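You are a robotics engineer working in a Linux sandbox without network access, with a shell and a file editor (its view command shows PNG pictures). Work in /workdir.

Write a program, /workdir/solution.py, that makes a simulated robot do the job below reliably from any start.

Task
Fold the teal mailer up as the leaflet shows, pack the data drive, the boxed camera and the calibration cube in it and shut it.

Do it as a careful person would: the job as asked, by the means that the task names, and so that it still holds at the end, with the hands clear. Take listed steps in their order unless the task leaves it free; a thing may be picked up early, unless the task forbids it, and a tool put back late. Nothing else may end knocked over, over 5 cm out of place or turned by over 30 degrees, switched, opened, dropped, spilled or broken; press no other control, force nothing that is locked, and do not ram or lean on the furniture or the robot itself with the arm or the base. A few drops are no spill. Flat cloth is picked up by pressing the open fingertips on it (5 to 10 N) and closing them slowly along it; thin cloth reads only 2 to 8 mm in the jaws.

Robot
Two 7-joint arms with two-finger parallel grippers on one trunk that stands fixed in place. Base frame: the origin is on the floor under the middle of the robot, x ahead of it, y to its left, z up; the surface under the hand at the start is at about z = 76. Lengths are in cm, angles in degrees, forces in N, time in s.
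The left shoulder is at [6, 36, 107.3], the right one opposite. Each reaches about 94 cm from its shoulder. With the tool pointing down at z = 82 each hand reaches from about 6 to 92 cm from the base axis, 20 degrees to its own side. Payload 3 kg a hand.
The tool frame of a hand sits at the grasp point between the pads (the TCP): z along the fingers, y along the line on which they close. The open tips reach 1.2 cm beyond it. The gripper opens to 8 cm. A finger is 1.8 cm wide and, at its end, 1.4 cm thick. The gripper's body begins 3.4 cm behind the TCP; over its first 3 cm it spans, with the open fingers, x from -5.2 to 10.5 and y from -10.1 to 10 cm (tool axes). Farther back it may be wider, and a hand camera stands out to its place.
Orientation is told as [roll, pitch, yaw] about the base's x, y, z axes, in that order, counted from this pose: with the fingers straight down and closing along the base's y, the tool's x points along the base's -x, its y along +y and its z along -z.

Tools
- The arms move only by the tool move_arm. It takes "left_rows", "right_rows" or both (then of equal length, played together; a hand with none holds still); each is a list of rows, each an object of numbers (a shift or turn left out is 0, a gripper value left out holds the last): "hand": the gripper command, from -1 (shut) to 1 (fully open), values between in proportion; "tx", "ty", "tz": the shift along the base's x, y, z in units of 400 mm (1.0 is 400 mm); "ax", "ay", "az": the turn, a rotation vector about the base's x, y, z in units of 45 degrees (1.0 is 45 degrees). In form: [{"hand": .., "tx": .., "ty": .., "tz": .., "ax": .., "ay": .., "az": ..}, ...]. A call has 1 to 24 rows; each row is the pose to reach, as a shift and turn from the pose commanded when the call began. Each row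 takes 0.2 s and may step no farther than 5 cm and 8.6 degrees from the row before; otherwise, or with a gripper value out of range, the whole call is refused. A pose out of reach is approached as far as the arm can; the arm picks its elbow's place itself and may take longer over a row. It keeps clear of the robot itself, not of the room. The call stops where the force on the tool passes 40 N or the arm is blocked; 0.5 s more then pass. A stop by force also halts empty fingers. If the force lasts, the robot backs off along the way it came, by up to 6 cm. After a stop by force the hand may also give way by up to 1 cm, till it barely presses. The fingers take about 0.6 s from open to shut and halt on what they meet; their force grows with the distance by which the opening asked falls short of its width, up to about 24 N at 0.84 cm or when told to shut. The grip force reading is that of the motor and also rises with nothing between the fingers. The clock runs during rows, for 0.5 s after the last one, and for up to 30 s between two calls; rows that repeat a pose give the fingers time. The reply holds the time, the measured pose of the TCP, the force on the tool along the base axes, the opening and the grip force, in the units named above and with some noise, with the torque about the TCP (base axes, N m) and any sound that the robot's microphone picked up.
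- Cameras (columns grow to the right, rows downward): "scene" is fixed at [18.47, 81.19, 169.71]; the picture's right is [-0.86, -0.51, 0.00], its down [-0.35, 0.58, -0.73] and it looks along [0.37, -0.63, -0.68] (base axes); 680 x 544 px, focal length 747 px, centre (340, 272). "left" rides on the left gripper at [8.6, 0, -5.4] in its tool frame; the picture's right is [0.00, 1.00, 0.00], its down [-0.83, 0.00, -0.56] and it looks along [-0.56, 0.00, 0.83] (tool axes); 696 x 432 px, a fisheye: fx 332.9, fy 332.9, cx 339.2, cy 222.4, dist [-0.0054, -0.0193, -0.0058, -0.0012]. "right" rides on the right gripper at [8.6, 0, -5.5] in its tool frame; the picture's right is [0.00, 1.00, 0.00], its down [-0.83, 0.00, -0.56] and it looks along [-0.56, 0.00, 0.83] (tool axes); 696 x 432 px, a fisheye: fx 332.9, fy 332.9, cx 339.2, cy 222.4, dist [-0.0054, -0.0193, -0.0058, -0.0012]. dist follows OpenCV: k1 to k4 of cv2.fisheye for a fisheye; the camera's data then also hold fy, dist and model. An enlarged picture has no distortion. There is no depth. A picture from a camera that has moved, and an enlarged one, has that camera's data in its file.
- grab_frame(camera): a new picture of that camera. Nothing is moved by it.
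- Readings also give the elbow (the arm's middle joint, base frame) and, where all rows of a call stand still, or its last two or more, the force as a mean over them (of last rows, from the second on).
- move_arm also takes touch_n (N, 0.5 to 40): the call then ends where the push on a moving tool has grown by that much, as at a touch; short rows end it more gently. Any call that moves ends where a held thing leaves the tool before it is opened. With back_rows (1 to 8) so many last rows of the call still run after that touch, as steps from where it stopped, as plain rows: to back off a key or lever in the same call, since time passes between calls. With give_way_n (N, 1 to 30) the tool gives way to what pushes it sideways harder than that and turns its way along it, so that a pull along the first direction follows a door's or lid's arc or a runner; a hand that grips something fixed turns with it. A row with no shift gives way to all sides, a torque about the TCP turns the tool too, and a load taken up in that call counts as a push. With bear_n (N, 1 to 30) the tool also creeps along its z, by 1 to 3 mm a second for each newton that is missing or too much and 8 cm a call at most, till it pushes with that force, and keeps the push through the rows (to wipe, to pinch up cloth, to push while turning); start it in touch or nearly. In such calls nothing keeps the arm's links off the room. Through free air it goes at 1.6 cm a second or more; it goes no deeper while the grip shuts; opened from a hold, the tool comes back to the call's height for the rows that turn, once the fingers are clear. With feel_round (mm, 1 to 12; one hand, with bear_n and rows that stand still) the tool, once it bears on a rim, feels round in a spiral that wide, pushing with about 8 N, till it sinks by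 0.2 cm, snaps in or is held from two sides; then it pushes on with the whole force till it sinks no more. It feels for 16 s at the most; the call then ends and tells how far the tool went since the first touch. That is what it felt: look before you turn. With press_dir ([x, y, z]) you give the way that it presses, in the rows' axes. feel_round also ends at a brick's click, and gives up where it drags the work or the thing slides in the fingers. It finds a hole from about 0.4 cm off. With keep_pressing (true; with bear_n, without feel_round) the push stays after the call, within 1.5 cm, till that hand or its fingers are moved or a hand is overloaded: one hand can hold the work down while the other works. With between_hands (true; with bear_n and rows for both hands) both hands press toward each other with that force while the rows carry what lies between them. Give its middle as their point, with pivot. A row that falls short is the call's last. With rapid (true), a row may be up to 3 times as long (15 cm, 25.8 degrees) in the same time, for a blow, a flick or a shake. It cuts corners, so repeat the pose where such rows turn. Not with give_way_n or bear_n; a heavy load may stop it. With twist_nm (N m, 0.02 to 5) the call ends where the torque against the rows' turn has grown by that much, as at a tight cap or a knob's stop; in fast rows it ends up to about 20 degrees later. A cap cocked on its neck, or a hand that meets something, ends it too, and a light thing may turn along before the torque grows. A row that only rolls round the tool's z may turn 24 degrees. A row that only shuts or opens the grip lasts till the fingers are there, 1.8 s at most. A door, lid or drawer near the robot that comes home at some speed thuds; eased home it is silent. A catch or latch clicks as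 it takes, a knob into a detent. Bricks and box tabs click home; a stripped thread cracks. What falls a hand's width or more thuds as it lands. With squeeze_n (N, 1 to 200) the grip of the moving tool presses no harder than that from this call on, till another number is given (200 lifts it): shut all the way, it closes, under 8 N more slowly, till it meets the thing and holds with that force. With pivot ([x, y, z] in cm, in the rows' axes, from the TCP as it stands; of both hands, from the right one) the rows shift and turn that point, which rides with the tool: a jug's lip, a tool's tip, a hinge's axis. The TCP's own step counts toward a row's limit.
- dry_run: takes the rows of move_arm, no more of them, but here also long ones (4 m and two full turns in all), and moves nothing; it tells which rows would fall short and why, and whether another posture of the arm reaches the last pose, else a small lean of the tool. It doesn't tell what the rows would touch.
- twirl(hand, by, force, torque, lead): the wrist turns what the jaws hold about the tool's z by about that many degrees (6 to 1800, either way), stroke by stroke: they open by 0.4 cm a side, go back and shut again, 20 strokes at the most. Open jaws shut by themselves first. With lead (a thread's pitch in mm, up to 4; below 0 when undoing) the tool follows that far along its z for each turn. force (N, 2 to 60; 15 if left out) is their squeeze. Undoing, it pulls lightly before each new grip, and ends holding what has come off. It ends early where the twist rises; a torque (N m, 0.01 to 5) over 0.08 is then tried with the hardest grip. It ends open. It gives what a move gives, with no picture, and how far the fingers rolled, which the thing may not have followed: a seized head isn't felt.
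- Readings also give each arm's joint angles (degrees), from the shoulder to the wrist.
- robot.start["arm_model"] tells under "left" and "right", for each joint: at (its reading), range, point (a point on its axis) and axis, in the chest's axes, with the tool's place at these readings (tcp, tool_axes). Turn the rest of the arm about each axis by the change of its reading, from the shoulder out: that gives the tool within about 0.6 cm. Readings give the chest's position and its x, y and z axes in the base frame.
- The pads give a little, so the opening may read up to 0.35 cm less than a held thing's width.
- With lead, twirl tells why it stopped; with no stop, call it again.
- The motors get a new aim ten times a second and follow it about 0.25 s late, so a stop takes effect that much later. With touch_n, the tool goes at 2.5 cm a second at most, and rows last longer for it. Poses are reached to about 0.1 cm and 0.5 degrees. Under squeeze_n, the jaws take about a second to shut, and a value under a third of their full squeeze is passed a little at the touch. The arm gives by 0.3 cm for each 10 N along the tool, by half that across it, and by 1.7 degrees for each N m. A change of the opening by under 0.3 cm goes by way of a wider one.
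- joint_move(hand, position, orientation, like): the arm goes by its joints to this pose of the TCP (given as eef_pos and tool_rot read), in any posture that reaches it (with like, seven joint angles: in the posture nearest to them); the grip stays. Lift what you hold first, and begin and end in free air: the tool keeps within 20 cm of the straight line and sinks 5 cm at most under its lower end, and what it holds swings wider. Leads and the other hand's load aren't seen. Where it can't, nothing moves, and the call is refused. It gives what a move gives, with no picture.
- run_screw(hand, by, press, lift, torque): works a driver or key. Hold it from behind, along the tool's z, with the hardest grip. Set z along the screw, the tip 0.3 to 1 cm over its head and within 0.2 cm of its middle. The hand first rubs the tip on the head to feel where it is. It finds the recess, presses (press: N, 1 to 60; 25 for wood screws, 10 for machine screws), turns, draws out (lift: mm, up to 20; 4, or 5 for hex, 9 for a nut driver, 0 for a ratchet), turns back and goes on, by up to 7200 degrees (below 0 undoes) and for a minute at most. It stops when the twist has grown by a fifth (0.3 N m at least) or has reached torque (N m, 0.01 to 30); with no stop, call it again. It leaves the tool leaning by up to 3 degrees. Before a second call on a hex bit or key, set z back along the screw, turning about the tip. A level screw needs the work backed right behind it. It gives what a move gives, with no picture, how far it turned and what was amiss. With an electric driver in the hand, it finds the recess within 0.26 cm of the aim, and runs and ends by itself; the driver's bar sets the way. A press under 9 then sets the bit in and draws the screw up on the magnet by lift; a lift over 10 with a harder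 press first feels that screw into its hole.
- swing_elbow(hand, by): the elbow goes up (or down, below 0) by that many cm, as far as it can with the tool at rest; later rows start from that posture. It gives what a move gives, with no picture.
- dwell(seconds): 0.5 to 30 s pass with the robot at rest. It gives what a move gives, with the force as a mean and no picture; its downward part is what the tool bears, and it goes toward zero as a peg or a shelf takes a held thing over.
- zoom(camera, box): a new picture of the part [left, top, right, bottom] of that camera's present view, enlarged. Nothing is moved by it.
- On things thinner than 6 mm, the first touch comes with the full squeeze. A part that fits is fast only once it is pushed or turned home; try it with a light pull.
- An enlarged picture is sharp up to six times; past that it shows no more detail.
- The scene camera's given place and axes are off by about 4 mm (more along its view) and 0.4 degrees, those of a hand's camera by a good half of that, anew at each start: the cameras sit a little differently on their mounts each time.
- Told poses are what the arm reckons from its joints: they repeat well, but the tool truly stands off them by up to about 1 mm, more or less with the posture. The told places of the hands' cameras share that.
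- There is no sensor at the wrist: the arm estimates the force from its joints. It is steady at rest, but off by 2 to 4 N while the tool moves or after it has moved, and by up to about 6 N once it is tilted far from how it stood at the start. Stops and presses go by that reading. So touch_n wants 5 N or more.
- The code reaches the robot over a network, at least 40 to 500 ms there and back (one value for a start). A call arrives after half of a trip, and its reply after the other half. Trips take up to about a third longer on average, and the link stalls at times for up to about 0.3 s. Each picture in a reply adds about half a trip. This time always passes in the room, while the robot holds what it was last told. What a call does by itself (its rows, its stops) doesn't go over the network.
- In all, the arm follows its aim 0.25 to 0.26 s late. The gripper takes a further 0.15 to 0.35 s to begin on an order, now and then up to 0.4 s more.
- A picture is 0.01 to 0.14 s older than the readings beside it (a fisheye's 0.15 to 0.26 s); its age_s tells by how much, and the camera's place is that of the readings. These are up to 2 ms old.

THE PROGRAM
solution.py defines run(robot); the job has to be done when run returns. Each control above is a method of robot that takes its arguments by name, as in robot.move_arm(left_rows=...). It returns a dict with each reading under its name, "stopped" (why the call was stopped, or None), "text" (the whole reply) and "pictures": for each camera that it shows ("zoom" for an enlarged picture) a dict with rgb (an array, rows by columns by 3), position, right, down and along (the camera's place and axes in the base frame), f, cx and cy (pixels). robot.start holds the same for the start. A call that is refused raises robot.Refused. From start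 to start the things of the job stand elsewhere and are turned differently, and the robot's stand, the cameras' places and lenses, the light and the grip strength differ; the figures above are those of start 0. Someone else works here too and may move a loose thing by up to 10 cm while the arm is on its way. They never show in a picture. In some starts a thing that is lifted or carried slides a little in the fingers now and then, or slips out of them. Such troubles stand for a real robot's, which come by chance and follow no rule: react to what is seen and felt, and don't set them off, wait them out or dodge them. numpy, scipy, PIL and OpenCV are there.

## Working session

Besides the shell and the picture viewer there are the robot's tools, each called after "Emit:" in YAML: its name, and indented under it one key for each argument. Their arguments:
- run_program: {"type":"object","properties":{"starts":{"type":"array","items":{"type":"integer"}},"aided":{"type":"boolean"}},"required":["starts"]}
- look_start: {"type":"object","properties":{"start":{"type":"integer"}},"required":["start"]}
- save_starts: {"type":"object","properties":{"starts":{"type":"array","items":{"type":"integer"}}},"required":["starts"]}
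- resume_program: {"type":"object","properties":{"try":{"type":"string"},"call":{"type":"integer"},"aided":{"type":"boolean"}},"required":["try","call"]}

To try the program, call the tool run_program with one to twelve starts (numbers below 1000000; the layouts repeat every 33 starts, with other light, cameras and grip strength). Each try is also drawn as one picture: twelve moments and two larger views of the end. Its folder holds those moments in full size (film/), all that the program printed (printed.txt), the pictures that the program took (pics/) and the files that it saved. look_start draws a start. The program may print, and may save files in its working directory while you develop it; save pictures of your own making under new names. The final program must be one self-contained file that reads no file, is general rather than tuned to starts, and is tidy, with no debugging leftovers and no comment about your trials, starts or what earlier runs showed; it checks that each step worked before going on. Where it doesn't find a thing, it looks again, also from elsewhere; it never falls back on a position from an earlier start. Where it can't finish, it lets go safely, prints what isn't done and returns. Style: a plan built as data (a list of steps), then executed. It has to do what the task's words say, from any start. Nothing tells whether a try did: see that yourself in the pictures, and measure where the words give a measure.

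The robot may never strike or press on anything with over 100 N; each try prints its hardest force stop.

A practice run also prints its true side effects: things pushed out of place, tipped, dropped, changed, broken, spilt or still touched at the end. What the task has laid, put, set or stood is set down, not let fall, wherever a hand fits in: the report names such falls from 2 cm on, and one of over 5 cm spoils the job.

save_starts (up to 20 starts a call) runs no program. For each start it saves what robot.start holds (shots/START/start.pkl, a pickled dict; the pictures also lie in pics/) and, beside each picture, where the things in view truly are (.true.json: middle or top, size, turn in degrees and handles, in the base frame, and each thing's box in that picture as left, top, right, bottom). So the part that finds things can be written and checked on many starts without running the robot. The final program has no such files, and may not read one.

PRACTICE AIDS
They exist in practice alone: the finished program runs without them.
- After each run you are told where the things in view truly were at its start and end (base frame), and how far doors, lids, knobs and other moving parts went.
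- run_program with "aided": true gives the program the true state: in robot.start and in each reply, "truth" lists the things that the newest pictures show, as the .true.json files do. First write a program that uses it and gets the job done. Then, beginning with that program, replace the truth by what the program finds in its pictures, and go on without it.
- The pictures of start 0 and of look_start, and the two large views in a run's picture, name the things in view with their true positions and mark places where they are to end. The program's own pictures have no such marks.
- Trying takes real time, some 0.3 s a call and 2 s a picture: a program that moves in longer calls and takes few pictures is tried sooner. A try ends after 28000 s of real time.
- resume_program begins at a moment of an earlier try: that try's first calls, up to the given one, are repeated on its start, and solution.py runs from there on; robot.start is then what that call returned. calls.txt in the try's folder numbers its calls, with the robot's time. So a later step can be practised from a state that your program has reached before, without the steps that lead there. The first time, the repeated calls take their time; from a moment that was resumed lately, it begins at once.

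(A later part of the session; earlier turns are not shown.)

View /tmp/m.png

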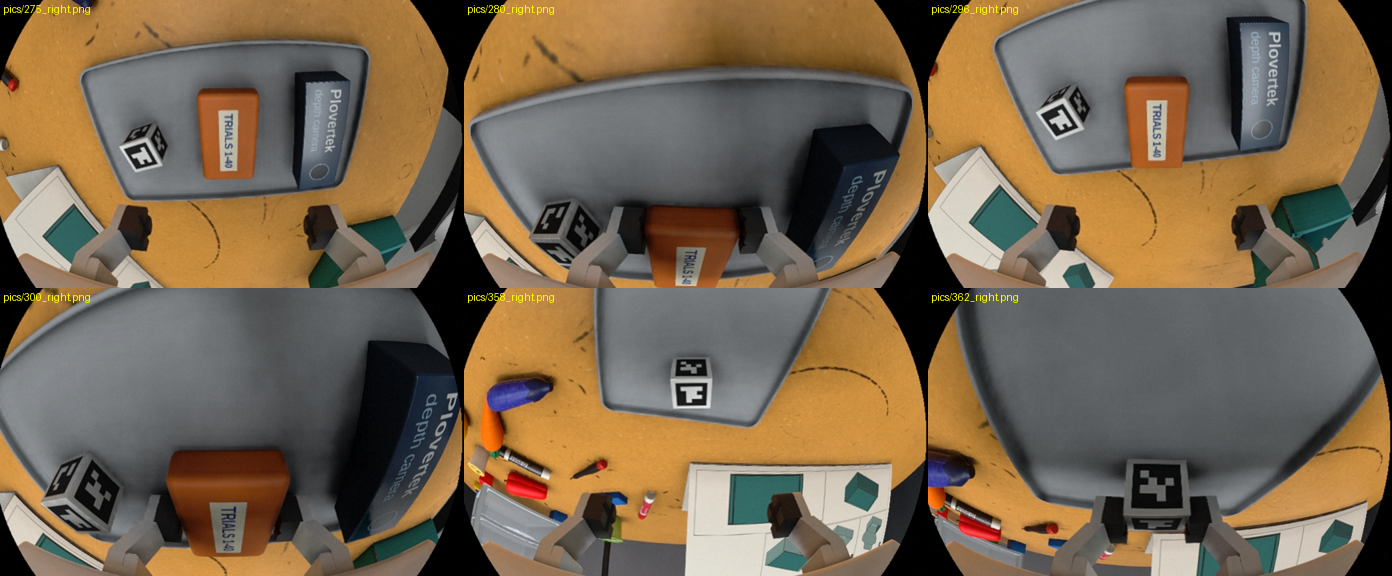

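Emit:
run_program:
  starts: [231,232,234,235,236,237,239,240,241,242,244,245]

```text
start 231: the program ran to its end; ended at 715 s after 351 calls; force stops 0; side effects: none; picture: runs/082_start231/film.png
truly, at the start (base frame, cm): teal mailer middle [54.8, 1.2, 76.1], turned -105.0 degrees; data drive middle [54.7, -36.3, 77.3], turned -25.0 degrees; teal mailer inside top [55.1, 1.1, 76.3], turned -105.0 degrees; boxed camera middle [57.4, -29.3, 77.7], turned -18.0 degrees; calibration cube middle [52.2, -42.8, 77.8], turned -9.0 degrees; teal mailer front wall middle [46.5, 3.5, 76.1], turned to 0.0 degrees (shut 90.0, open 0.0); teal mailer left front ear middle [49.7, 14.5, 76.1], turned to -0.0 degrees (shut 90.0, open 0.0); teal mailer left outer wall middle [58.0, 13.0, 76.1], turned to -0.0 degrees (shut 90.0, open 0.0); teal mailer left wall top middle [58.9, 16.1, 76.1], turned to 0.0 degrees (shut 90.0, open 0.0); teal mailer right front ear middle [43.6, -7.6, 76.1], turned to -0.0 degrees (shut 90.0, open 0.0); teal mailer back wall middle [63.0, -1.1, 76.1], turned to -0.0 degrees (shut 90.0, open 0.0); teal mailer left inner wall middle [59.7, 19.2, 76.1], turned to 0.0 degrees (shut 90.0, open 0.0); teal mailer right outer wall middle [51.5, -10.6, 76.1], turned to -0.0 degrees (shut 90.0, open 0.0); teal mailer left back ear middle [65.9, 10.0, 76.1], turned to 0.0 degrees (shut 90.0, open 0.0); post tray middle [54.7, -36.3, 76.6], turned -21.0 degrees; teal mailer right wall top middle [50.6, -13.7, 76.1], turned to 0.0 degrees (shut 90.0, open 0.0)
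truly, at the end (base frame, cm): teal mailer right wall top middle [53.8, -0.1, 82.0], turned to 83.8 degrees (shut 90.0, open 0.0); teal mailer left wall top middle [54.2, 18.0, 82.0], turned to 82.4 degrees (shut 90.0, open 0.0); teal mailer lid middle [54.0, 8.9, 81.7], turned to 91.1 degrees (shut 90.0, open 0.0); teal mailer right lid wing middle [53.9, 0.8, 79.6], turned to 91.6 degrees (shut 90.0, open 0.0); teal mailer left lid wing middle [54.2, 17.1, 79.6], turned to 91.0 degrees (shut 90.0, open 0.0); teal mailer right inner wall middle [53.8, 0.3, 79.2], turned to 95.5 degrees (shut 90.0, open 0.0); teal mailer right outer wall middle [53.8, -0.4, 79.1], turned to 89.5 degrees (shut 90.0, open 0.0); teal mailer left inner wall middle [54.2, 17.6, 79.2], turned to 96.8 degrees (shut 90.0, open 0.0); teal mailer left outer wall middle [54.2, 18.3, 79.1], turned to 89.6 degrees (shut 90.0, open 0.0); teal mailer back wall middle [59.6, 8.8, 79.1], turned to 91.3 degrees (shut 90.0, open 0.0); teal mailer tuck flap middle [48.6, 9.1, 78.9], turned to 88.5 degrees (shut 90.0, open 0.0); teal mailer front wall middle [48.3, 9.1, 79.0], turned to 88.0 degrees (shut 90.0, open 0.0)
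truly, parts that move: teal mailer front wall turns from 90 (shut) to 0 (open) degrees: 0 at the start, 0 to 143.8 on the way, 88 at the end; teal mailer left front ear turns from 90 (shut) to 0 (open) degrees: -0 at the start, -16.2 to 160.1 on the way, 89.5 at the end; teal mailer left outer wall turns from 90 (shut) to 0 (open) degrees: -0 at the start, -0 to 90.6 on the way, 89.6 at the end; teal mailer left wall top turns from 90 (shut) to 0 (open) degrees: 0 at the start, -0.4 to 82.4 on the way, 82.4 at the end; teal mailer right front ear turns from 90 (shut) to 0 (open) degrees: -0 at the start, -16.2 to 160.1 on the way, 89.5 at the end; teal mailer back wall turns from 90 (shut) to 0 (open) degrees: -0 at the start, -0 to 147.5 on the way, 91.3 at the end; teal mailer left inner wall turns from 90 (shut) to 0 (open) degrees: 0 at the start, 0 to 110.3 on the way, 96.8 at the end; teal mailer right outer wall turns from 90 (shut) to 0 (open) degrees: -0 at the start, -0.3 to 90.5 on the way, 89.5 at the end
The mailer is folded, packed and shut.

start 232: the program ran to its end; ended at 865 s after 412 calls; force stops 0; side effects: none; picture: runs/082_start232/film.png
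truly, at the start (base frame, cm): teal mailer middle [46.5, 27.2, 76.1], turned -121.0 degrees; data drive middle [60.1, -10.7, 77.3], turned -10.0 degrees; teal mailer inside top [46.8, 27.0, 76.3], turned -121.0 degrees; boxed camera middle [60.8, -3.2, 77.7], turned -3.0 degrees; calibration cube middle [59.4, -17.7, 77.8], turned 6.0 degrees; post tray middle [60.1, -10.7, 76.6], turned -6.0 degrees; teal mailer left wall top middle [54.4, 40.5, 76.1], turned to 0.0 degrees (shut 90.0, open 0.0); teal mailer left inner wall middle [56.0, 43.3, 76.1], turned to 0.0 degrees (shut 90.0, open 0.0); teal mailer left outer wall middle [52.7, 37.7, 76.1], turned to -0.0 degrees (shut 90.0, open 0.0); teal mailer left back ear middle [59.6, 32.8, 76.1], turned to 0.0 degrees (shut 90.0, open 0.0); teal mailer left front ear middle [45.1, 41.4, 76.1], turned to -0.0 degrees (shut 90.0, open 0.0); teal mailer left lid wing middle [66.4, 27.4, 76.1], turned to 0.0 degrees (shut 90.0, open 0.0); toy eggplant middle [72.2, -19.7, 77.6], turned -81.0 degrees; teal mailer back wall middle [53.9, 22.8, 76.1], turned to -0.0 degrees (shut 90.0, open 0.0); teal mailer front wall middle [39.2, 31.6, 76.1], turned to 0.0 degrees (shut 90.0, open 0.0); teal mailer lid middle [61.1, 18.6, 76.1], turned to -0.0 degrees (shut 90.0, open 0.0)
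truly, at the end (base frame, cm): teal mailer right wall top middle [53.2, 11.9, 82.0], turned to 81.9 degrees (shut 90.0, open 0.0); teal mailer left wall top middle [53.1, 29.9, 82.0], turned to 81.8 degrees (shut 90.0, open 0.0); teal mailer lid middle [53.1, 20.9, 81.7], turned to 90.8 degrees (shut 90.0, open 0.0); teal mailer right lid wing middle [53.2, 12.7, 79.6], turned to 90.6 degrees (shut 90.0, open 0.0); teal mailer left lid wing middle [53.1, 29.0, 79.6], turned to 91.6 degrees (shut 90.0, open 0.0); teal mailer right inner wall middle [53.2, 12.2, 79.2], turned to 97.3 degrees (shut 90.0, open 0.0); teal mailer right outer wall middle [53.2, 11.5, 79.1], turned to 89.6 degrees (shut 90.0, open 0.0); teal mailer left inner wall middle [53.1, 29.5, 79.2], turned to 97.5 degrees (shut 90.0, open 0.0); teal mailer left outer wall middle [53.1, 30.2, 79.1], turned to 89.6 degrees (shut 90.0, open 0.0); teal mailer back wall middle [58.7, 20.9, 79.1], turned to 91.3 degrees (shut 90.0, open 0.0); teal mailer front wall middle [47.4, 20.8, 79.0], turned to 88.7 degrees (shut 90.0, open 0.0); post tray middle [60.1, -10.7, 76.6], turned -6.0 degrees
truly, parts that move: teal mailer left wall top turns from 90 (shut) to 0 (open) degrees: 0 at the start, -0.4 to 81.8 on the way, 81.8 at the end; teal mailer left inner wall turns from 90 (shut) to 0 (open) degrees: 0 at the start, 0 to 109.4 on the way, 97.5 at the end; teal mailer left outer wall turns from 90 (shut) to 0 (open) degrees: -0 at the start, -0 to 90.6 on the way, 89.6 at the end; teal mailer left back ear turns from 90 (shut) to 0 (open) degrees: 0 at the start, -13.1 to 159.9 on the way, 90 at the end; teal mailer left front ear turns from 90 (shut) to 0 (open) degrees: -0 at the start, -18.9 to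 160.6 on the way, 89.8 at the end; teal mailer left lid wing turns from 90 (shut) to 0 (open) degrees: 0 at the start, 0 to 158.6 on the way, 91.6 at the end; teal mailer back wall turns from 90 (shut) to 0 (open) degrees: -0 at the start, -0 to 147.9 on the way, 91.3 at the end; teal mailer front wall turns from 90 (shut) to 0 (open) degrees: 0 at the start, 0 to 144.9 on the way, 88.7 at the end
fold the right side wall over and lock it: stopped in row 2 (left hand): the arm was blocked (arm near the robot's body); the commanded pose is now the measured one
fold the right side wall over and lock it: stopped in row 2 (left hand): the arm was blocked (arm near the robot's body); the commanded pose is now the measured one
fold the right side wall over and lock it: stopped in row 2 (left hand): the arm was blocked (arm near the robot's body); the commanded pose is now the measured one
The mailer is folded, packed and shut.

start 234: the program ran to its end; ended at 752 s after 369 calls; force stops 0; side effects: none; picture: runs/082_start234/film.png
truly, at the start (base frame, cm): teal mailer middle [58.6, 30.5, 76.1], turned -113.0 degrees; data drive middle [60.8, -16.6, 77.3], turned -29.0 degrees; teal mailer inside top [59.0, 30.4, 76.3], turned -113.0 degrees; boxed camera middle [64.0, -9.8, 77.7], turned -22.0 degrees; calibration cube middle [57.9, -23.0, 77.8], turned -13.0 degrees; post tray middle [60.8, -16.6, 76.6], turned -25.0 degrees; teal mailer front wall middle [50.8, 33.9, 76.1], turned to 0.0 degrees (shut 90.0, open 0.0); teal mailer left front ear middle [55.4, 44.4, 76.1], turned to -0.0 degrees (shut 90.0, open 0.0); teal mailer right front ear middle [46.3, 23.3, 76.1], turned to -0.0 degrees (shut 90.0, open 0.0); teal mailer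 left outer wall middle [63.4, 41.8, 76.1], turned to -0.0 degrees (shut 90.0, open 0.0); teal mailer right outer wall middle [53.8, 19.3, 76.1], turned to -0.0 degrees (shut 90.0, open 0.0); toy eggplant middle [82.2, -19.7, 77.6], turned -81.0 degrees; teal mailer back wall middle [66.5, 27.2, 76.1], turned to -0.0 degrees (shut 90.0, open 0.0); teal mailer left wall top middle [64.7, 44.8, 76.1], turned to 0.0 degrees (shut 90.0, open 0.0); teal mailer right wall top middle [52.5, 16.3, 76.1], turned to 0.0 degrees (shut 90.0, open 0.0); teal mailer left back ear middle [70.9, 37.8, 76.1], turned to 0.0 degrees (shut 90.0, open 0.0)
truly, at the end (base frame, cm): teal mailer right wall top middle [51.8, 6.6, 82.0], turned to 82.0 degrees (shut 90.0, open 0.0); teal mailer left wall top middle [52.2, 24.7, 82.0], turned to 82.1 degrees (shut 90.0, open 0.0); teal mailer lid middle [52.1, 15.6, 81.7], turned to 90.9 degrees (shut 90.0, open 0.0); teal mailer right lid wing middle [51.9, 7.5, 79.6], turned to 91.2 degrees (shut 90.0, open 0.0); teal mailer left lid wing middle [52.2, 23.8, 79.6], turned to 91.2 degrees (shut 90.0, open 0.0); teal mailer right inner wall middle [51.8, 7.0, 79.2], turned to 97.2 degrees (shut 90.0, open 0.0); teal mailer right outer wall middle [51.8, 6.3, 79.1], turned to 89.6 degrees (shut 90.0, open 0.0); teal mailer left inner wall middle [52.2, 24.3, 79.2], turned to 97.1 degrees (shut 90.0, open 0.0); teal mailer left outer wall middle [52.2, 25.0, 79.1], turned to 89.6 degrees (shut 90.0, open 0.0); teal mailer back wall middle [57.6, 15.5, 79.1], turned to 91.3 degrees (shut 90.0, open 0.0); teal mailer tuck flap middle [46.6, 15.8, 79.0], turned to 88.7 degrees (shut 90.0, open 0.0); teal mailer front wall middle [46.3, 15.8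, 79.0], turned to 88.2 degrees (shut 90.0, open 0.0); post tray middle [60.8, -16.6, 76.6], turned -25.0 degrees
truly, parts that move: teal mailer front wall turns from 90 (shut) to 0 (open) degrees: 0 at the start, -0.5 to 143.9 on the way, 88.2 at the end; teal mailer left front ear turns from 90 (shut) to 0 (open) degrees: -0 at the start, -16.4 to 159.4 on the way, 89.5 at the end; teal mailer right front ear turns from 90 (shut) to 0 (open) degrees: -0 at the start, -16.4 to 160.3 on the way, 89.5 at the end; teal mailer left outer wall turns from 90 (shut) to 0 (open) degrees: -0 at the start, -0.3 to 90.6 on the way, 89.6 at the end; teal mailer right outer wall turns from 90 (shut) to 0 (open) degrees: -0 at the start, -0 to 90.5 on the way, 89.6 at the end; teal mailer back wall turns from 90 (shut) to 0 (open) degrees: -0 at the start, -0 to 148.1 on the way, 91.3 at the end; teal mailer left wall top turns from 90 (shut) to 0 (open) degrees: 0 at the start, -0.4 to 82.7 on the way, 82.1 at the end; teal mailer right wall top turns from 90 (shut) to 0 (open) degrees: 0 at the start, -0.4 to 82 on the way, 82 at the end
The mailer is folded, packed and shut.

start 235: the program ran to its end; ended at 747 s after 380 calls; force stops 0; side effects: none; picture: runs/082_start235/film.png
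truly, at the start (base frame, cm): teal mailer middle [55.7, 29.5, 76.1], turned -89.0 degrees; data drive middle [57.7, -11.4, 77.3], turned -140.0 degrees; teal mailer inside top [56.1, 29.5, 76.3], turned -89.0 degrees; boxed camera middle [62.9, -16.8, 77.7], turned -133.0 degrees; calibration cube middle [52.9, -6.4, 77.8], turned -124.0 degrees; teal mailer left outer wall middle [55.5, 41.7, 76.1], turned to -0.0 degrees (shut 90.0, open 0.0); teal mailer left back ear middle [63.9, 41.1, 76.1], turned to 0.0 degrees (shut 90.0, open 0.0); teal mailer back wall middle [64.2, 29.6, 76.1], turned to -0.0 degrees (shut 90.0, open 0.0); teal mailer left wall top middle [55.4, 45.0, 76.1], turned to 0.0 degrees (shut 90.0, open 0.0); teal mailer left inner wall middle [55.4, 48.2, 76.1], turned to 0.0 degrees (shut 90.0, open 0.0); teal mailer left front ear middle [47.1, 40.8, 76.1], turned to -0.0 degrees (shut 90.0, open 0.0); teal mailer front wall middle [47.1, 29.4, 76.1], turned to 0.0 degrees (shut 90.0, open 0.0); teal mailer left lid wing middle [72.5, 40.1, 76.1], turned to 0.0 degrees (shut 90.0, open 0.0); toy eggplant middle [77.2, -19.7, 77.6], turned -81.0 degrees; teal mailer lid middle [72.6, 29.8, 76.1], turned to -0.0 degrees (shut 90.0, open 0.0); post tray middle [57.7, -11.4, 76.6], turned -136.0 degrees
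truly, at the end (base frame, cm): teal mailer right wall top middle [54.9, 8.7, 82.0], turned to 82.7 degrees (shut 90.0, open 0.0); teal mailer left wall top middle [54.8, 26.7, 82.0], turned to 84.2 degrees (shut 90.0, open 0.0); teal mailer lid middle [54.9, 17.7, 81.8], turned to 90.4 degrees (shut 90.0, open 0.0); teal mailer right lid wing middle [54.9, 9.5, 79.7], turned to 91.2 degrees (shut 90.0, open 0.0); teal mailer left lid wing middle [54.8, 25.9, 79.7], turned to 90.6 degrees (shut 90.0, open 0.0); teal mailer right inner wall middle [54.9, 9.1, 79.2], turned to 96.5 degrees (shut 90.0, open 0.0); teal mailer right outer wall middle [54.9, 8.4, 79.1], turned to 89.6 degrees (shut 90.0, open 0.0); teal mailer left inner wall middle [54.8, 26.3, 79.2], turned to 95.0 degrees (shut 90.0, open 0.0); teal mailer left outer wall middle [54.8, 27.1, 79.1], turned to 89.6 degrees (shut 90.0, open 0.0); teal mailer back wall middle [60.4, 17.7, 79.1], turned to 91.3 degrees (shut 90.0, open 0.0); teal mailer front wall middle [49.1, 17.7, 79.0], turned to 88.7 degrees (shut 90.0, open 0.0); post tray middle [57.7, -11.5, 76.6], turned -136.0 degrees
truly, parts that move: teal mailer left outer wall turns from 90 (shut) to 0 (open) degrees: -0 at the start, -0.5 to 90.6 on the way, 89.6 at the end; teal mailer left back ear turns from 90 (shut) to 0 (open) degrees: 0 at the start, -13.4 to 159.5 on the way, 89.9 at the end; teal mailer back wall turns from 90 (shut) to 0 (open) degrees: -0 at the start, -0 to 148.3 on the way, 91.3 at the end; teal mailer left wall top turns from 90 (shut) to 0 (open) degrees: 0 at the start, -0.4 to 84.5 on the way, 84.2 at the end; teal mailer left inner wall turns from 90 (shut) to 0 (open) degrees: 0 at the start, 0 to 109.6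 on the way, 95 at the end; teal mailer left front ear turns from 90 (shut) to 0 (open) degrees: -0 at the start, -12.4 to 161.6 on the way, 89.5 at the end; teal mailer front wall turns from 90 (shut) to 0 (open) degrees: 0 at the start, 0 to 142.3 on the way, 88.7 at the end; teal mailer left lid wing turns from 90 (shut) to 0 (open) degrees: 0 at the start, 0 to 157.6 on the way, 90.6 at the end
The mailer is folded, packed and shut.

start 236: the program ran to its end; ended at 805 s after 351 calls; force stops 0; side effects: none; picture: runs/082_start236/film.png
truly, at the start (base frame, cm): teal mailer middle [54.7, 12.2, 76.1], turned -120.0 degrees; data drive middle [58.0, -28.6, 77.3], turned -27.0 degrees; teal mailer inside top [55.1, 12.0, 76.3], turned -120.0 degrees; boxed camera middle [60.9, -21.7, 77.7], turned -20.0 degrees; calibration cube middle [55.2, -35.1, 77.8], turned -11.0 degrees; teal mailer front wall middle [47.3, 16.5, 76.1], turned to 0.0 degrees (shut 90.0, open 0.0); teal mailer left front ear middle [53.2, 26.4, 76.1], turned to -0.0 degrees (shut 90.0, open 0.0); post tray middle [58.0, -28.6, 76.6], turned -23.0 degrees; teal mailer left outer wall middle [60.9, 22.8, 76.1], turned to -0.0 degrees (shut 90.0, open 0.0); teal mailer left wall top middle [62.5, 25.6, 76.1], turned to 0.0 degrees (shut 90.0, open 0.0); teal mailer right front ear middle [41.7, 6.5, 76.1], turned to -0.0 degrees (shut 90.0, open 0.0); teal mailer back wall middle [62.1, 7.9, 76.1], turned to -0.0 degrees (shut 90.0, open 0.0); teal mailer left inner wall middle [64.1, 28.3, 76.1], turned to 0.0 degrees (shut 90.0, open 0.0); teal mailer right outer wall middle [48.6, 1.6, 76.1], turned to -0.0 degrees (shut 90.0, open 0.0); teal mailer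 left back ear middle [67.8, 17.9, 76.1], turned to 0.0 degrees (shut 90.0, open 0.0); teal mailer right wall top middle [46.9, -1.2, 76.1], turned to 0.0 degrees (shut 90.0, open 0.0)
truly, at the end (base frame, cm): teal mailer right wall top middle [53.2, 0.0, 82.0], turned to 83.5 degrees (shut 90.0, open 0.0); teal mailer left wall top middle [53.6, 18.0, 82.0], turned to 85.3 degrees (shut 90.0, open 0.0); teal mailer lid middle [53.4, 9.0, 81.7], turned to 91.0 degrees (shut 90.0, open 0.0); teal mailer right lid wing middle [53.2, 0.8, 79.6], turned to 91.4 degrees (shut 90.0, open 0.0); teal mailer left lid wing middle [53.6, 17.1, 79.6], turned to 92.3 degrees (shut 90.0, open 0.0); teal mailer right inner wall middle [53.2, 0.3, 79.2], turned to 95.7 degrees (shut 90.0, open 0.0); teal mailer left inner wall middle [53.6, 17.6, 79.2], turned to 94.0 degrees (shut 90.0, open 0.0); teal mailer right outer wall middle [53.2, -0.4, 79.1], turned to 89.5 degrees (shut 90.0, open 0.0); teal mailer left outer wall middle [53.6, 18.3, 79.1], turned to 89.6 degrees (shut 90.0, open 0.0); teal mailer back wall middle [59.0, 8.9, 79.1], turned to 91.3 degrees (shut 90.0, open 0.0); teal mailer tuck flap middle [48.0, 9.1, 79.0], turned to 88.6 degrees (shut 90.0, open 0.0); teal mailer front wall middle [47.6, 9.1, 79.0], turned to 88.4 degrees (shut 90.0, open 0.0)
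truly, parts that move: teal mailer front wall turns from 90 (shut) to 0 (open) degrees: 0 at the start, 0 to 145.4 on the way, 88.4 at the end; teal mailer left front ear turns from 90 (shut) to 0 (open) degrees: -0 at the start, -20.2 to 159.6 on the way, 89.5 at the end; teal mailer left outer wall turns from 90 (shut) to 0 (open) degrees: -0 at the start, -0 to 90.5 on the way, 89.6 at the end; teal mailer left wall top turns from 90 (shut) to 0 (open) degrees: 0 at the start, -0.4 to 85.7 on the way, 85.3 at the end; teal mailer right front ear turns from 90 (shut) to 0 (open) degrees: -0 at the start, -20.2 to 158.3 on the way, 89.5 at the end; teal mailer back wall turns from 90 (shut) to 0 (open) degrees: -0 at the start, -0.1 to 147.9 on the way, 91.3 at the end; teal mailer left inner wall turns from 90 (shut) to 0 (open) degrees: 0 at the start, 0 to 109.5 on the way, 94 at the end; teal mailer right outer wall turns from 90 (shut) to 0 (open) degrees: -0 at the start, -0.4 to 90.5 on the way, 89.5 at the end
The mailer is folded, packed and shut.

start 237: the program ran to its end; ended at 727 s after 349 calls; force stops 0; side effects: none; picture: runs/082_start237/film.png
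truly, at the start (base frame, cm): teal mailer middle [43.4, 12.4, 76.1], turned -85.0 degrees; data drive middle [53.1, -28.2, 77.3], turned 97.0 degrees; teal mailer inside top [43.8, 12.4, 76.3], turned -85.0 degrees; boxed camera middle [45.7, -29.7, 77.7], turned 104.0 degrees; calibration cube middle [60.0, -26.8, 77.8], turned 113.0 degrees; post tray middle [53.1, -28.2, 76.6], turned 101.0 degrees; teal mailer back wall middle [52.0, 13.1, 76.1], turned to -0.0 degrees (shut 90.0, open 0.0); teal mailer right back ear middle [52.8, 1.6, 76.1], turned to 0.0 degrees (shut 90.0, open 0.0); teal mailer right outer wall middle [44.4, 0.2, 76.1], turned to -0.0 degrees (shut 90.0, open 0.0); teal mailer right wall top middle [44.7, -3.1, 76.1], turned to 0.0 degrees (shut 90.0, open 0.0); teal mailer front wall middle [35.0, 11.7, 76.1], turned to -0.0 degrees (shut 90.0, open 0.0); teal mailer lid middle [60.3, 13.8, 76.1], turned to -0.0 degrees (shut 90.0, open 0.0); teal mailer right lid wing middle [61.3, 3.5, 76.1], turned to 0.0 degrees (shut 90.0, open 0.0); teal mailer right front ear middle [36.0, 0.3, 76.1], turned to -0.0 degrees (shut 90.0, open 0.0); teal mailer right inner wall middle [45.0, -6.2, 76.1], turned to 0.0 degrees (shut 90.0, open 0.0); toy eggplant middle [72.2, -34.7, 77.6], turned -81.0 degrees
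truly, at the end (base frame, cm): teal mailer right wall top middle [52.3, 1.8, 82.0], turned to 81.8 degrees (shut 90.0, open 0.0); teal mailer left wall top middle [52.2, 19.8, 82.0], turned to 84.7 degrees (shut 90.0, open 0.0); teal mailer lid middle [52.3, 10.8, 81.7], turned to 91.1 degrees (shut 90.0, open 0.0); teal mailer right lid wing middle [52.3, 2.7, 79.6], turned to 90.8 degrees (shut 90.0, open 0.0); teal mailer left lid wing middle [52.2, 19.0, 79.6], turned to 90.4 degrees (shut 90.0, open 0.0); teal mailer right inner wall middle [52.3, 2.2, 79.2], turned to 97.4 degrees (shut 90.0, open 0.0); teal mailer right outer wall middle [52.3, 1.5, 79.1], turned to 89.6 degrees (shut 90.0, open 0.0); teal mailer left inner wall middle [52.2, 19.5, 79.2], turned to 94.5 degrees (shut 90.0, open 0.0); teal mailer left outer wall middle [52.2, 20.2, 79.1], turned to 89.5 degrees (shut 90.0, open 0.0); teal mailer back wall middle [57.8, 10.9, 79.1], turned to 91.3 degrees (shut 90.0, open 0.0); teal mailer front wall middle [46.5, 10.8, 79.0], turned to 88.3 degrees (shut 90.0, open 0.0); teal mailer tuck flap middle [46.8, 10.8, 78.9], turned to 88.4 degrees (shut 90.0, open 0.0)
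truly, parts that move: teal mailer back wall turns from 90 (shut) to 0 (open) degrees: -0 at the start, -0 to 148 on the way, 91.3 at the end; teal mailer right back ear turns from 90 (shut) to 0 (open) degrees: 0 at the start, -27.8 to 151.9 on the way, 89.5 at the end; teal mailer right outer wall turns from 90 (shut) to 0 (open) degrees: -0 at the start, -0.4 to 90.5 on the way, 89.6 at the end; teal mailer right wall top turns from 90 (shut) to 0 (open) degrees: 0 at the start, -0.4 to 82.1 on the way, 81.8 at the end; teal mailer front wall turns from 90 (shut) to 0 (open) degrees: -0 at the start, -0.2 to 146.1 on the way, 88.3 at the end; teal mailer lid turns from 90 (shut) to 0 (open) degrees: -0 at the start, -2.3 to 91.1 on the way, 91.1 at the end; teal mailer right lid wing turns from 90 (shut) to 0 (open) degrees: 0 at the start, 0 to 159.7 on the way, 90.8 at the end; teal mailer right front ear turns from 90 (shut) to 0 (open) degrees: -0 at the start, -22.1 to 159.9 on the way, 89.5 at the end
The mailer is folded, packed and shut.

start 239: the program ran to its end; ended at 726 s after 348 calls; force stops 0; side effects: none; picture: runs/082_start239/film.png
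truly, at the start (base frame, cm): teal mailer middle [53.8, 16.0, 76.1], turned -95.0 degrees; data drive middle [58.9, -22.1, 77.3], turned 100.0 degrees; teal mailer inside top [54.2, 16.0, 76.3], turned -95.0 degrees; boxed camera middle [51.6, -23.9, 77.7], turned 107.0 degrees; calibration cube middle [65.7, -20.4, 77.8], turned 116.0 degrees; teal mailer front wall middle [45.3, 16.8, 76.1], turned to 0.0 degrees (shut 90.0, open 0.0); teal mailer right outer wall middle [52.7, 3.8, 76.1], turned to -0.0 degrees (shut 90.0, open 0.0); teal mailer back wall middle [62.3, 15.2, 76.1], turned to -0.0 degrees (shut 90.0, open 0.0); teal mailer right front ear middle [44.4, 5.3, 76.1], turned to -0.0 degrees (shut 90.0, open 0.0); post tray middle [58.9, -22.1, 76.6], turned 104.0 degrees; teal mailer right wall top middle [52.4, 0.6, 76.1], turned to 0.0 degrees (shut 90.0, open 0.0); teal mailer right back ear middle [61.1, 3.8, 76.1], turned to 0.0 degrees (shut 90.0, open 0.0); teal mailer left outer wall middle [54.9, 28.2, 76.1], turned to -0.0 degrees (shut 90.0, open 0.0); teal mailer left front ear middle [46.4, 28.2, 76.1], turned to -0.0 degrees (shut 90.0, open 0.0); teal mailer right inner wall middle [52.1, -2.6, 76.1], turned to 0.0 degrees (shut 90.0, open 0.0); teal mailer left back ear middle [63.2, 26.7, 76.1], turned to 0.0 degrees (shut 90.0, open 0.0)
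truly, at the end (base frame, cm): teal mailer right wall top middle [53.7, 0.0, 82.0], turned to 86.3 degrees (shut 90.0, open 0.0); teal mailer left wall top middle [53.8, 18.0, 82.0], turned to 86.5 degrees (shut 90.0, open 0.0); teal mailer lid middle [53.8, 9.0, 81.7], turned to 91.1 degrees (shut 90.0, open 0.0); teal mailer right lid wing middle [53.8, 0.8, 79.6], turned to 91.0 degrees (shut 90.0, open 0.0); teal mailer left lid wing middle [53.8, 17.2, 79.6], turned to 91.3 degrees (shut 90.0, open 0.0); teal mailer right inner wall middle [53.7, 0.4, 79.1], turned to 93.0 degrees (shut 90.0, open 0.0); teal mailer right outer wall middle [53.7, -0.3, 79.1], turned to 89.5 degrees (shut 90.0, open 0.0); teal mailer left inner wall middle [53.8, 17.6, 79.1], turned to 92.8 degrees (shut 90.0, open 0.0); teal mailer left outer wall middle [53.8, 18.4, 79.1], turned to 89.5 degrees (shut 90.0, open 0.0); teal mailer back wall middle [59.4, 9.0, 79.1], turned to 91.3 degrees (shut 90.0, open 0.0); teal mailer tuck flap middle [48.4, 9.0, 78.9], turned to 88.4 degrees (shut 90.0, open 0.0); teal mailer front wall middle [48.0, 9.0, 79.0], turned to 88.1 degrees (shut 90.0, open 0.0); post tray middle [58.9, -22.1, 76.6], turned 104.0 degrees
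truly, parts that move: teal mailer front wall turns from 90 (shut) to 0 (open) degrees: 0 at the start, 0 to 144.7 on the way, 88.1 at the end; teal mailer right outer wall turns from 90 (shut) to 0 (open) degrees: -0 at the start, -0.5 to 90.5 on the way, 89.5 at the end; teal mailer back wall turns from 90 (shut) to 0 (open) degrees: -0 at the start, -0 to 147.9 on the way, 91.3 at the end; teal mailer right front ear turns from 90 (shut) to 0 (open) degrees: -0 at the start, -18.4 to 159.8 on the way, 89.5 at the end; teal mailer right wall top turns from 90 (shut) to 0 (open) degrees: 0 at the start, -0.5 to 86.4 on the way, 86.3 at the end; teal mailer right back ear turns from 90 (shut) to 0 (open) degrees: 0 at the start, -27.8 to 153.1 on the way, 89.5 at the end; teal mailer left outer wall turns from 90 (shut) to 0 (open) degrees: -0 at the start, -0 to 90.6 on the way, 89.5 at the end; teal mailer left front ear turns from 90 (shut) to 0 (open) degrees: -0 at the start, -18.4 to 160.7 on the way, 89.8 at the end
The mailer is folded, packed and shut.

start 240: the program ran to its end; ended at 820 s after 380 calls; force stops 0; side effects: none; picture: runs/082_start240/film.png
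truly, at the start (base frame, cm): teal mailer middle [63.6, 14.8, 76.1], turned -85.0 degrees; data drive middle [71.8, -26.9, 77.3], turned -18.0 degrees; teal mailer inside top [64.0, 14.8, 76.3], turned -85.0 degrees; boxed camera middle [73.6, -19.6, 77.7], turned -11.0 degrees; calibration cube middle [70.1, -33.7, 77.8], turned -2.0 degrees; post tray middle [71.8, -26.9, 76.6], turned -14.0 degrees; teal mailer front wall middle [55.1, 14.1, 76.1], turned to -0.0 degrees (shut 90.0, open 0.0); teal mailer left front ear middle [54.2, 25.6, 76.1], turned to -0.0 degrees (shut 90.0, open 0.0); teal mailer left outer wall middle [62.6, 27.0, 76.1], turned to -0.0 degrees (shut 90.0, open 0.0); teal mailer right front ear middle [56.1, 2.7, 76.1], turned to -0.0 degrees (shut 90.0, open 0.0); teal mailer left wall top middle [62.3, 30.2, 76.1], turned to 0.0 degrees (shut 90.0, open 0.0); teal mailer right inner wall middle [65.1, -3.8, 76.1], turned to 0.0 degrees (shut 90.0, open 0.0); teal mailer left inner wall middle [62.0, 33.4, 76.1], turned to 0.0 degrees (shut 90.0, open 0.0); teal mailer right outer wall middle [64.6, 2.6, 76.1], turned to -0.0 degrees (shut 90.0, open 0.0); teal mailer back wall middle [72.1, 15.5, 76.1], turned to -0.0 degrees (shut 90.0, open 0.0); teal mailer right wall top middle [64.8, -0.6, 76.1], turned to 0.0 degrees (shut 90.0, open 0.0)
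truly, at the end (base frame, cm): teal mailer right wall top middle [60.0, -0.5, 82.0], turned to 84.2 degrees (shut 90.0, open 0.0); teal mailer left wall top middle [59.7, 17.5, 82.0], turned to 86.8 degrees (shut 90.0, open 0.0); teal mailer lid middle [59.9, 8.5, 81.7], turned to 90.8 degrees (shut 90.0, open 0.0); teal mailer right lid wing middle [60.0, 0.3, 79.6], turned to 91.2 degrees (shut 90.0, open 0.0); teal mailer left lid wing middle [59.7, 16.7, 79.6], turned to 90.2 degrees (shut 90.0, open 0.0); teal mailer right inner wall middle [60.0, -0.1, 79.2], turned to 95.1 degrees (shut 90.0, open 0.0); teal mailer right outer wall middle [60.0, -0.9, 79.1], turned to 89.5 degrees (shut 90.0, open 0.0); teal mailer left inner wall middle [59.7, 17.1, 79.1], turned to 92.4 degrees (shut 90.0, open 0.0); teal mailer left outer wall middle [59.7, 17.8, 79.1], turned to 89.5 degrees (shut 90.0, open 0.0); teal mailer back wall middle [65.4, 8.6, 79.1], turned to 91.3 degrees (shut 90.0, open 0.0); teal mailer front wall middle [54.1, 8.4, 79.0], turned to 88.7 degrees (shut 90.0, open 0.0)
truly, parts that move: teal mailer front wall turns from 90 (shut) to 0 (open) degrees: -0 at the start, -0.3 to 144 on the way, 88.7 at the end; teal mailer left front ear turns from 90 (shut) to 0 (open) degrees: -0 at the start, -16.7 to 160.6 on the way, 89.8 at the end; teal mailer left outer wall turns from 90 (shut) to 0 (open) degrees: -0 at the start, -0.3 to 90.6 on the way, 89.5 at the end; teal mailer right front ear turns from 90 (shut) to 0 (open) degrees: -0 at the start, -16.7 to 161.3 on the way, 89.5 at the end; teal mailer left wall top turns from 90 (shut) to 0 (open) degrees: 0 at the start, -0.4 to 88.2 on the way, 86.8 at the end; teal mailer right inner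 wall turns from 90 (shut) to 0 (open) degrees: 0 at the start, 0 to 110.2 on the way, 95.1 at the end; teal mailer left inner wall turns from 90 (shut) to 0 (open) degrees: 0 at the start, 0 to 109.6 on the way, 92.4 at the end; teal mailer right outer wall turns from 90 (shut) to 0 (open) degrees: -0 at the start, -0 to 90.5 on the way, 89.5 at the end
The mailer is folded, packed and shut.

start 241: the program ran to its end; ended at 747 s after 370 calls; force stops 0; side effects: none; picture: runs/082_start241/film.png
truly, at the start (base frame, cm): teal mailer middle [57.0, 9.9, 76.1], turned -97.0 degrees; data drive middle [63.7, -25.3, 77.3], turned -160.0 degrees; teal mailer inside top [57.4, 9.8, 76.3], turned -97.0 degrees; boxed camera middle [66.7, -32.2, 77.7], turned -153.0 degrees; calibration cube middle [60.8, -18.9, 77.8], turned -144.0 degrees; teal mailer back wall middle [65.5, 8.8, 76.1], turned to -0.0 degrees (shut 90.0, open 0.0); teal mailer left back ear middle [66.8, 20.2, 76.1], turned to 0.0 degrees (shut 90.0, open 0.0); teal mailer left outer wall middle [58.5, 22.0, 76.1], turned to -0.0 degrees (shut 90.0, open 0.0); teal mailer left wall top middle [59.0, 25.2, 76.1], turned to 0.0 degrees (shut 90.0, open 0.0); teal mailer lid middle [73.8, 7.7, 76.1], turned to -0.0 degrees (shut 90.0, open 0.0); teal mailer left lid wing middle [75.2, 18.0, 76.1], turned to 0.0 degrees (shut 90.0, open 0.0); teal mailer front wall middle [48.5, 11.0, 76.1], turned to 0.0 degrees (shut 90.0, open 0.0); teal mailer left front ear middle [50.1, 22.3, 76.1], turned to -0.0 degrees (shut 90.0, open 0.0); teal mailer left inner wall middle [59.4, 28.4, 76.1], turned to 0.0 degrees (shut 90.0, open 0.0); teal mailer right back ear middle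 [63.9, -2.6, 76.1], turned to 0.0 degrees (shut 90.0, open 0.0); teal mailer right outer wall middle [55.4, -2.3, 76.1], turned to -0.0 degrees (shut 90.0, open 0.0)
truly, at the end (base frame, cm): teal mailer right wall top middle [53.2, -0.1, 82.0], turned to 87.1 degrees (shut 90.0, open 0.0); teal mailer left wall top middle [53.6, 17.9, 82.0], turned to 85.7 degrees (shut 90.0, open 0.0); teal mailer lid middle [53.4, 8.9, 81.7], turned to 91.1 degrees (shut 90.0, open 0.0); teal mailer right lid wing middle [53.3, 0.8, 79.6], turned to 91.9 degrees (shut 90.0, open 0.0); teal mailer left lid wing middle [53.6, 17.1, 79.6], turned to 89.7 degrees (shut 90.0, open 0.0); teal mailer right inner wall middle [53.2, 0.2, 79.1], turned to 92.1 degrees (shut 90.0, open 0.0); teal mailer left inner wall middle [53.5, 17.5, 79.2], turned to 93.5 degrees (shut 90.0, open 0.0); teal mailer right outer wall middle [53.2, -0.5, 79.1], turned to 89.5 degrees (shut 90.0, open 0.0); teal mailer left outer wall middle [53.6, 18.2, 79.1], turned to 89.5 degrees (shut 90.0, open 0.0); teal mailer back wall middle [59.0, 8.8, 79.1], turned to 91.3 degrees (shut 90.0, open 0.0); teal mailer tuck flap middle [48.0, 9.0, 78.9], turned to 88.4 degrees (shut 90.0, open 0.0); teal mailer front wall middle [47.6, 9.0, 79.0], turned to 87.3 degrees (shut 90.0, open 0.0); post tray middle [63.7, -25.3, 76.6], turned -156.0 degrees
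truly, parts that move: teal mailer back wall turns from 90 (shut) to 0 (open) degrees: -0 at the start, -0 to 148.1 on the way, 91.3 at the end; teal mailer left back ear turns from 90 (shut) to 0 (open) degrees: 0 at the start, -13.2 to 157.6 on the way, 89.5 at the end; teal mailer left outer wall turns from 90 (shut) to 0 (open) degrees: -0 at the start, -0 to 90.5 on the way, 89.5 at the end; teal mailer left wall top turns from 90 (shut) to 0 (open) degrees: 0 at the start, -0.4 to 86.2 on the way, 85.7 at the end; teal mailer lid turns from 90 (shut) to 0 (open) degrees: -0 at the start, -1.7 to 91.1 on the way, 91.1 at the end; teal mailer left lid wing turns from 90 (shut) to 0 (open) degrees: 0 at the start, 0 to 157.2 on the way, 89.7 at the end; teal mailer front wall turns from 90 (shut) to 0 (open) degrees: 0 at the start, 0 to 144.5 on the way, 87.3 at the end; teal mailer left front ear turns from 90 (shut) to 0 (open) degrees: -0 at the start, -17.9 to 159.4 on the way, 89.6 at the end
pack the boxed camera: stopped in row 11 (right hand): the held thing left the tool; the commanded pose is now the measured one
The mailer is folded, packed and shut.

start 242: the program ran to its end; ended at 783 s after 398 calls; force stops 1, the hardest at 40 N; side effects: none; picture: runs/082_start242/film.png
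truly, at the start (base frame, cm): teal mailer middle [58.1, 19.7, 76.1], turned -86.0 degrees; data drive middle [64.3, -22.1, 77.3], turned -19.0 degrees; teal mailer inside top [58.5, 19.8, 76.3], turned -86.0 degrees; boxed camera middle [66.2, -14.9, 77.7], turned -12.0 degrees; calibration cube middle [62.5, -28.9, 77.8], turned -3.0 degrees; teal mailer back wall middle [66.7, 20.3, 76.1], turned to -0.0 degrees (shut 90.0, open 0.0); post tray middle [64.3, -22.1, 76.6], turned -15.0 degrees; teal mailer left back ear middle [65.7, 31.7, 76.1], turned to 0.0 degrees (shut 90.0, open 0.0); teal mailer lid middle [75.0, 20.9, 76.1], turned to -0.0 degrees (shut 90.0, open 0.0); teal mailer right back ear middle [67.3, 8.8, 76.1], turned to 0.0 degrees (shut 90.0, open 0.0); teal mailer left outer wall middle [57.3, 32.0, 76.1], turned to -0.0 degrees (shut 90.0, open 0.0); teal mailer left lid wing middle [74.4, 31.2, 76.1], turned to 0.0 degrees (shut 90.0, open 0.0); teal mailer right outer wall middle [58.9, 7.5, 76.1], turned to -0.0 degrees (shut 90.0, open 0.0); teal mailer front wall middle [49.6, 19.2, 76.1], turned to -0.0 degrees (shut 90.0, open 0.0); teal mailer left wall top middle [57.1, 35.2, 76.1], turned to 0.0 degrees (shut 90.0, open 0.0); teal mailer right lid wing middle [75.8, 10.6, 76.1], turned to 0.0 degrees (shut 90.0, open 0.0)
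truly, at the end (base frame, cm): teal mailer right wall top middle [55.4, 8.7, 82.0], turned to 81.1 degrees (shut 90.0, open 0.0); teal mailer left wall top middle [55.3, 26.8, 82.0], turned to 81.3 degrees (shut 90.0, open 0.0); teal mailer lid middle [55.4, 17.7, 81.7], turned to 91.1 degrees (shut 90.0, open 0.0); teal mailer right lid wing middle [55.4, 9.5, 79.6], turned to 89.0 degrees (shut 90.0, open 0.0); teal mailer left lid wing middle [55.3, 25.9, 79.6], turned to 90.0 degrees (shut 90.0, open 0.0); teal mailer right inner wall middle [55.4, 9.1, 79.2], turned to 98.1 degrees (shut 90.0, open 0.0); teal mailer left inner wall middle [55.3, 26.4, 79.2], turned to 97.9 degrees (shut 90.0, open 0.0); teal mailer left outer wall middle [55.3, 27.1, 79.1], turned to 89.6 degrees (shut 90.0, open 0.0); teal mailer right outer wall middle [55.4, 8.4, 79.1], turned to 89.6 degrees (shut 90.0, open 0.0); teal mailer back wall middle [60.9, 17.8, 79.1], turned to 91.3 degrees (shut 90.0, open 0.0); teal mailer front wall middle [49.6, 17.7, 79.0], turned to 88.6 degrees (shut 90.0, open 0.0)
truly, parts that move: teal mailer back wall turns from 90 (shut) to 0 (open) degrees: -0 at the start, -0 to 148.1 on the way, 91.3 at the end; teal mailer left back ear turns from 90 (shut) to 0 (open) degrees: 0 at the start, -13.3 to 160.9 on the way, 89.9 at the end; teal mailer lid turns from 90 (shut) to 0 (open) degrees: -0 at the start, -2.2 to 91.1 on the way, 91.1 at the end; teal mailer right back ear turns from 90 (shut) to 0 (open) degrees: 0 at the start, -27.8 to 152.7 on the way, 89.5 at the end; teal mailer left outer wall turns from 90 (shut) to 0 (open) degrees: -0 at the start, -0.8 to 90.6 on the way, 89.6 at the end; teal mailer left lid wing turns from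 90 (shut) to 0 (open) degrees: 0 at the start, 0 to 159.7 on the way, 90 at the end; teal mailer right outer wall turns from 90 (shut) to 0 (open) degrees: -0 at the start, -0 to 90.5 on the way, 89.6 at the end; teal mailer front wall turns from 90 (shut) to 0 (open) degrees: -0 at the start, -0.4 to 144.9 on the way, 88.6 at the end
fold the left side wall over and lock it: stopped in row 1 (right hand): the force on the tool passed its limit at 40 N (the readings are from after the stop); the commanded pose is now the measured one
The mailer is folded, packed and shut.

start 244: the program ran to its end; ended at 724 s after 361 calls; force stops 0; side effects: none; picture: runs/082_start244/film.png
truly, at the start (base frame, cm): teal mailer middle [59.3, 14.9, 76.1], turned -81.0 degrees; data drive middle [70.5, -29.8, 77.3], turned 14.0 degrees; teal mailer inside top [59.7, 14.9, 76.3], turned -81.0 degrees; boxed camera middle [68.2, -22.7, 77.7], turned 21.0 degrees; calibration cube middle [72.6, -36.5, 77.8], turned 30.0 degrees; teal mailer back wall middle [67.7, 16.3, 76.1], turned to -0.0 degrees (shut 90.0, open 0.0); teal mailer right outer wall middle [61.3, 2.8, 76.1], turned to -0.0 degrees (shut 90.0, open 0.0); teal mailer right back ear middle [69.5, 4.9, 76.1], turned to 0.0 degrees (shut 90.0, open 0.0); teal mailer front wall middle [50.9, 13.5, 76.1], turned to -0.0 degrees (shut 90.0, open 0.0); teal mailer right wall top middle [61.8, -0.4, 76.1], turned to 0.0 degrees (shut 90.0, open 0.0); teal mailer right front ear middle [52.9, 2.2, 76.1], turned to -0.0 degrees (shut 90.0, open 0.0); teal mailer lid middle [76.0, 17.7, 76.1], turned to -0.0 degrees (shut 90.0, open 0.0); teal mailer right inner wall middle [62.3, -3.5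, 76.1], turned to 0.0 degrees (shut 90.0, open 0.0); teal mailer left outer wall middle [57.2, 26.9, 76.1], turned to -0.0 degrees (shut 90.0, open 0.0); teal mailer left back ear middle [65.7, 27.6, 76.1], turned to 0.0 degrees (shut 90.0, open 0.0); teal mailer right lid wing middle [77.8, 7.5, 76.1], turned to 0.0 degrees (shut 90.0, open 0.0)
truly, at the end (base frame, cm): teal mailer right wall top middle [56.7, -0.3, 82.0], turned to 84.1 degrees (shut 90.0, open 0.0); teal mailer left wall top middle [56.9, 17.8, 82.0], turned to 85.3 degrees (shut 90.0, open 0.0); teal mailer lid middle [56.8, 8.7, 81.7], turned to 91.1 degrees (shut 90.0, open 0.0); teal mailer right lid wing middle [56.7, 0.6, 79.6], turned to 90.8 degrees (shut 90.0, open 0.0); teal mailer left lid wing middle [56.9, 16.9, 79.6], turned to 90.8 degrees (shut 90.0, open 0.0); teal mailer right inner wall middle [56.7, 0.1, 79.2], turned to 95.1 degrees (shut 90.0, open 0.0); teal mailer right outer wall middle [56.7, -0.6, 79.1], turned to 89.5 degrees (shut 90.0, open 0.0); teal mailer left inner wall middle [56.9, 17.4, 79.2], turned to 93.9 degrees (shut 90.0, open 0.0); teal mailer left outer wall middle [56.9, 18.1, 79.1], turned to 89.5 degrees (shut 90.0, open 0.0); teal mailer back wall middle [62.4, 8.7, 79.1], turned to 91.3 degrees (shut 90.0, open 0.0); teal mailer front wall middle [51.1, 8.8, 79.0], turned to 88.2 degrees (shut 90.0, open 0.0)
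truly, parts that move: teal mailer back wall turns from 90 (shut) to 0 (open) degrees: -0 at the start, -0 to 148.1 on the way, 91.3 at the end; teal mailer right outer wall turns from 90 (shut) to 0 (open) degrees: -0 at the start, -0 to 90.5 on the way, 89.5 at the end; teal mailer right back ear turns from 90 (shut) to 0 (open) degrees: 0 at the start, -27.8 to 152.8 on the way, 89.5 at the end; teal mailer front wall turns from 90 (shut) to 0 (open) degrees: -0 at the start, -0.1 to 142 on the way, 88.2 at the end; teal mailer right wall top turns from 90 (shut) to 0 (open) degrees: 0 at the start, -0.5 to 84.1 on the way, 84.1 at the end; teal mailer right front ear turns from 90 (shut) to 0 (open) degrees: -0 at the start, -11.7 to 161.2 on the way, 89.5 at the end; teal mailer lid turns from 90 (shut) to 0 (open) degrees: -0 at the start, -1.6 to 91.1 on the way, 91.1 at the end; teal mailer right inner wall turns from 90 (shut) to 0 (open) degrees: 0 at the start, 0 to 106.8 on the way, 95.1 at the end
The mailer is folded, packed and shut.

start 245: the program ran to its end; ended at 844 s after 353 calls; force stops 0; side effects: none; picture: runs/082_start245/film.png
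truly, at the start (base frame, cm): teal mailer middle [59.0, 15.1, 76.1], turned -128.0 degrees; data drive middle [58.0, -21.4, 77.3], turned -141.0 degrees; teal mailer inside top [59.3, 14.9, 76.3], turned -128.0 degrees; boxed camera middle [63.1, -26.9, 77.7], turned -134.0 degrees; calibration cube middle [53.2, -16.3, 77.8], turned -125.0 degrees; teal mailer front wall middle [52.3, 20.4, 76.1], turned to 0.0 degrees (shut 90.0, open 0.0); post tray middle [58.0, -21.4, 76.6], turned -137.0 degrees; teal mailer right front ear middle [45.3, 11.3, 76.1], turned to -0.0 degrees (shut 90.0, open 0.0); teal mailer left front ear middle [59.5, 29.3, 76.1], turned to -0.0 degrees (shut 90.0, open 0.0); teal mailer right outer wall middle [51.4, 5.5, 76.1], turned to -0.0 degrees (shut 90.0, open 0.0); teal mailer left outer wall middle [66.6, 24.7, 76.1], turned to -0.0 degrees (shut 90.0, open 0.0); teal mailer right wall top middle [49.4, 3.0, 76.1], turned to 0.0 degrees (shut 90.0, open 0.0); teal mailer left wall top middle [68.6, 27.2, 76.1], turned to 0.0 degrees (shut 90.0, open 0.0); teal mailer back wall middle [65.7, 9.8, 76.1], turned to -0.0 degrees (shut 90.0, open 0.0); teal mailer right inner wall middle [47.4, 0.5, 76.1], turned to 0.0 degrees (shut 90.0, open 0.0); teal mailer left inner wall middle [70.6, 29.7, 76.1], turned to 0.0 degrees (shut 90.0, open 0.0)
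truly, at the end (base frame, cm): teal mailer right wall top middle [53.9, 5.9, 82.0], turned to 84.8 degrees (shut 90.0, open 0.0); teal mailer left wall top middle [54.1, 23.9, 82.0], turned to 87.0 degrees (shut 90.0, open 0.0); teal mailer lid middle [54.0, 14.9, 81.7], turned to 91.1 degrees (shut 90.0, open 0.0); teal mailer right lid wing middle [53.9, 6.8, 79.6], turned to 91.7 degrees (shut 90.0, open 0.0); teal mailer left lid wing middle [54.1, 23.0, 79.6], turned to 92.2 degrees (shut 90.0, open 0.0); teal mailer right inner wall middle [53.9, 6.3, 79.2], turned to 94.5 degrees (shut 90.0, open 0.0); teal mailer right outer wall middle [53.9, 5.6, 79.1], turned to 89.5 degrees (shut 90.0, open 0.0); teal mailer left inner wall middle [54.1, 23.6, 79.1], turned to 92.3 degrees (shut 90.0, open 0.0); teal mailer left outer wall middle [54.1, 24.3, 79.1], turned to 89.6 degrees (shut 90.0, open 0.0); teal mailer back wall middle [59.6, 14.9, 79.1], turned to 91.3 degrees (shut 90.0, open 0.0); teal mailer front wall middle [48.2, 15.0, 79.0], turned to 88.0 degrees (shut 90.0, open 0.0)
truly, parts that move: teal mailer front wall turns from 90 (shut) to 0 (open) degrees: 0 at the start, 0 to 142.6 on the way, 88 at the end; teal mailer right front ear turns from 90 (shut) to 0 (open) degrees: -0 at the start, -13.1 to 161.1 on the way, 89.5 at the end; teal mailer left front ear turns from 90 (shut) to 0 (open) degrees: -0 at the start, -13.1 to 161.8 on the way, 90 at the end; teal mailer right outer wall turns from 90 (shut) to 0 (open) degrees: -0 at the start, -0.1 to 90.5 on the way, 89.5 at the end; teal mailer left outer wall turns from 90 (shut) to 0 (open) degrees: -0 at the start, -0 to 90.6 on the way, 89.6 at the end; teal mailer right wall top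 turns from 90 (shut) to 0 (open) degrees: 0 at the start, -0.4 to 84.9 on the way, 84.8 at the end; teal mailer left wall top turns from 90 (shut) to 0 (open) degrees: 0 at the start, -0.4 to 87.4 on the way, 87 at the end; teal mailer back wall turns from 90 (shut) to 0 (open) degrees: -0 at the start, -0 to 147.9 on the way, 91.3 at the end
The mailer is folded, packed and shut.
```

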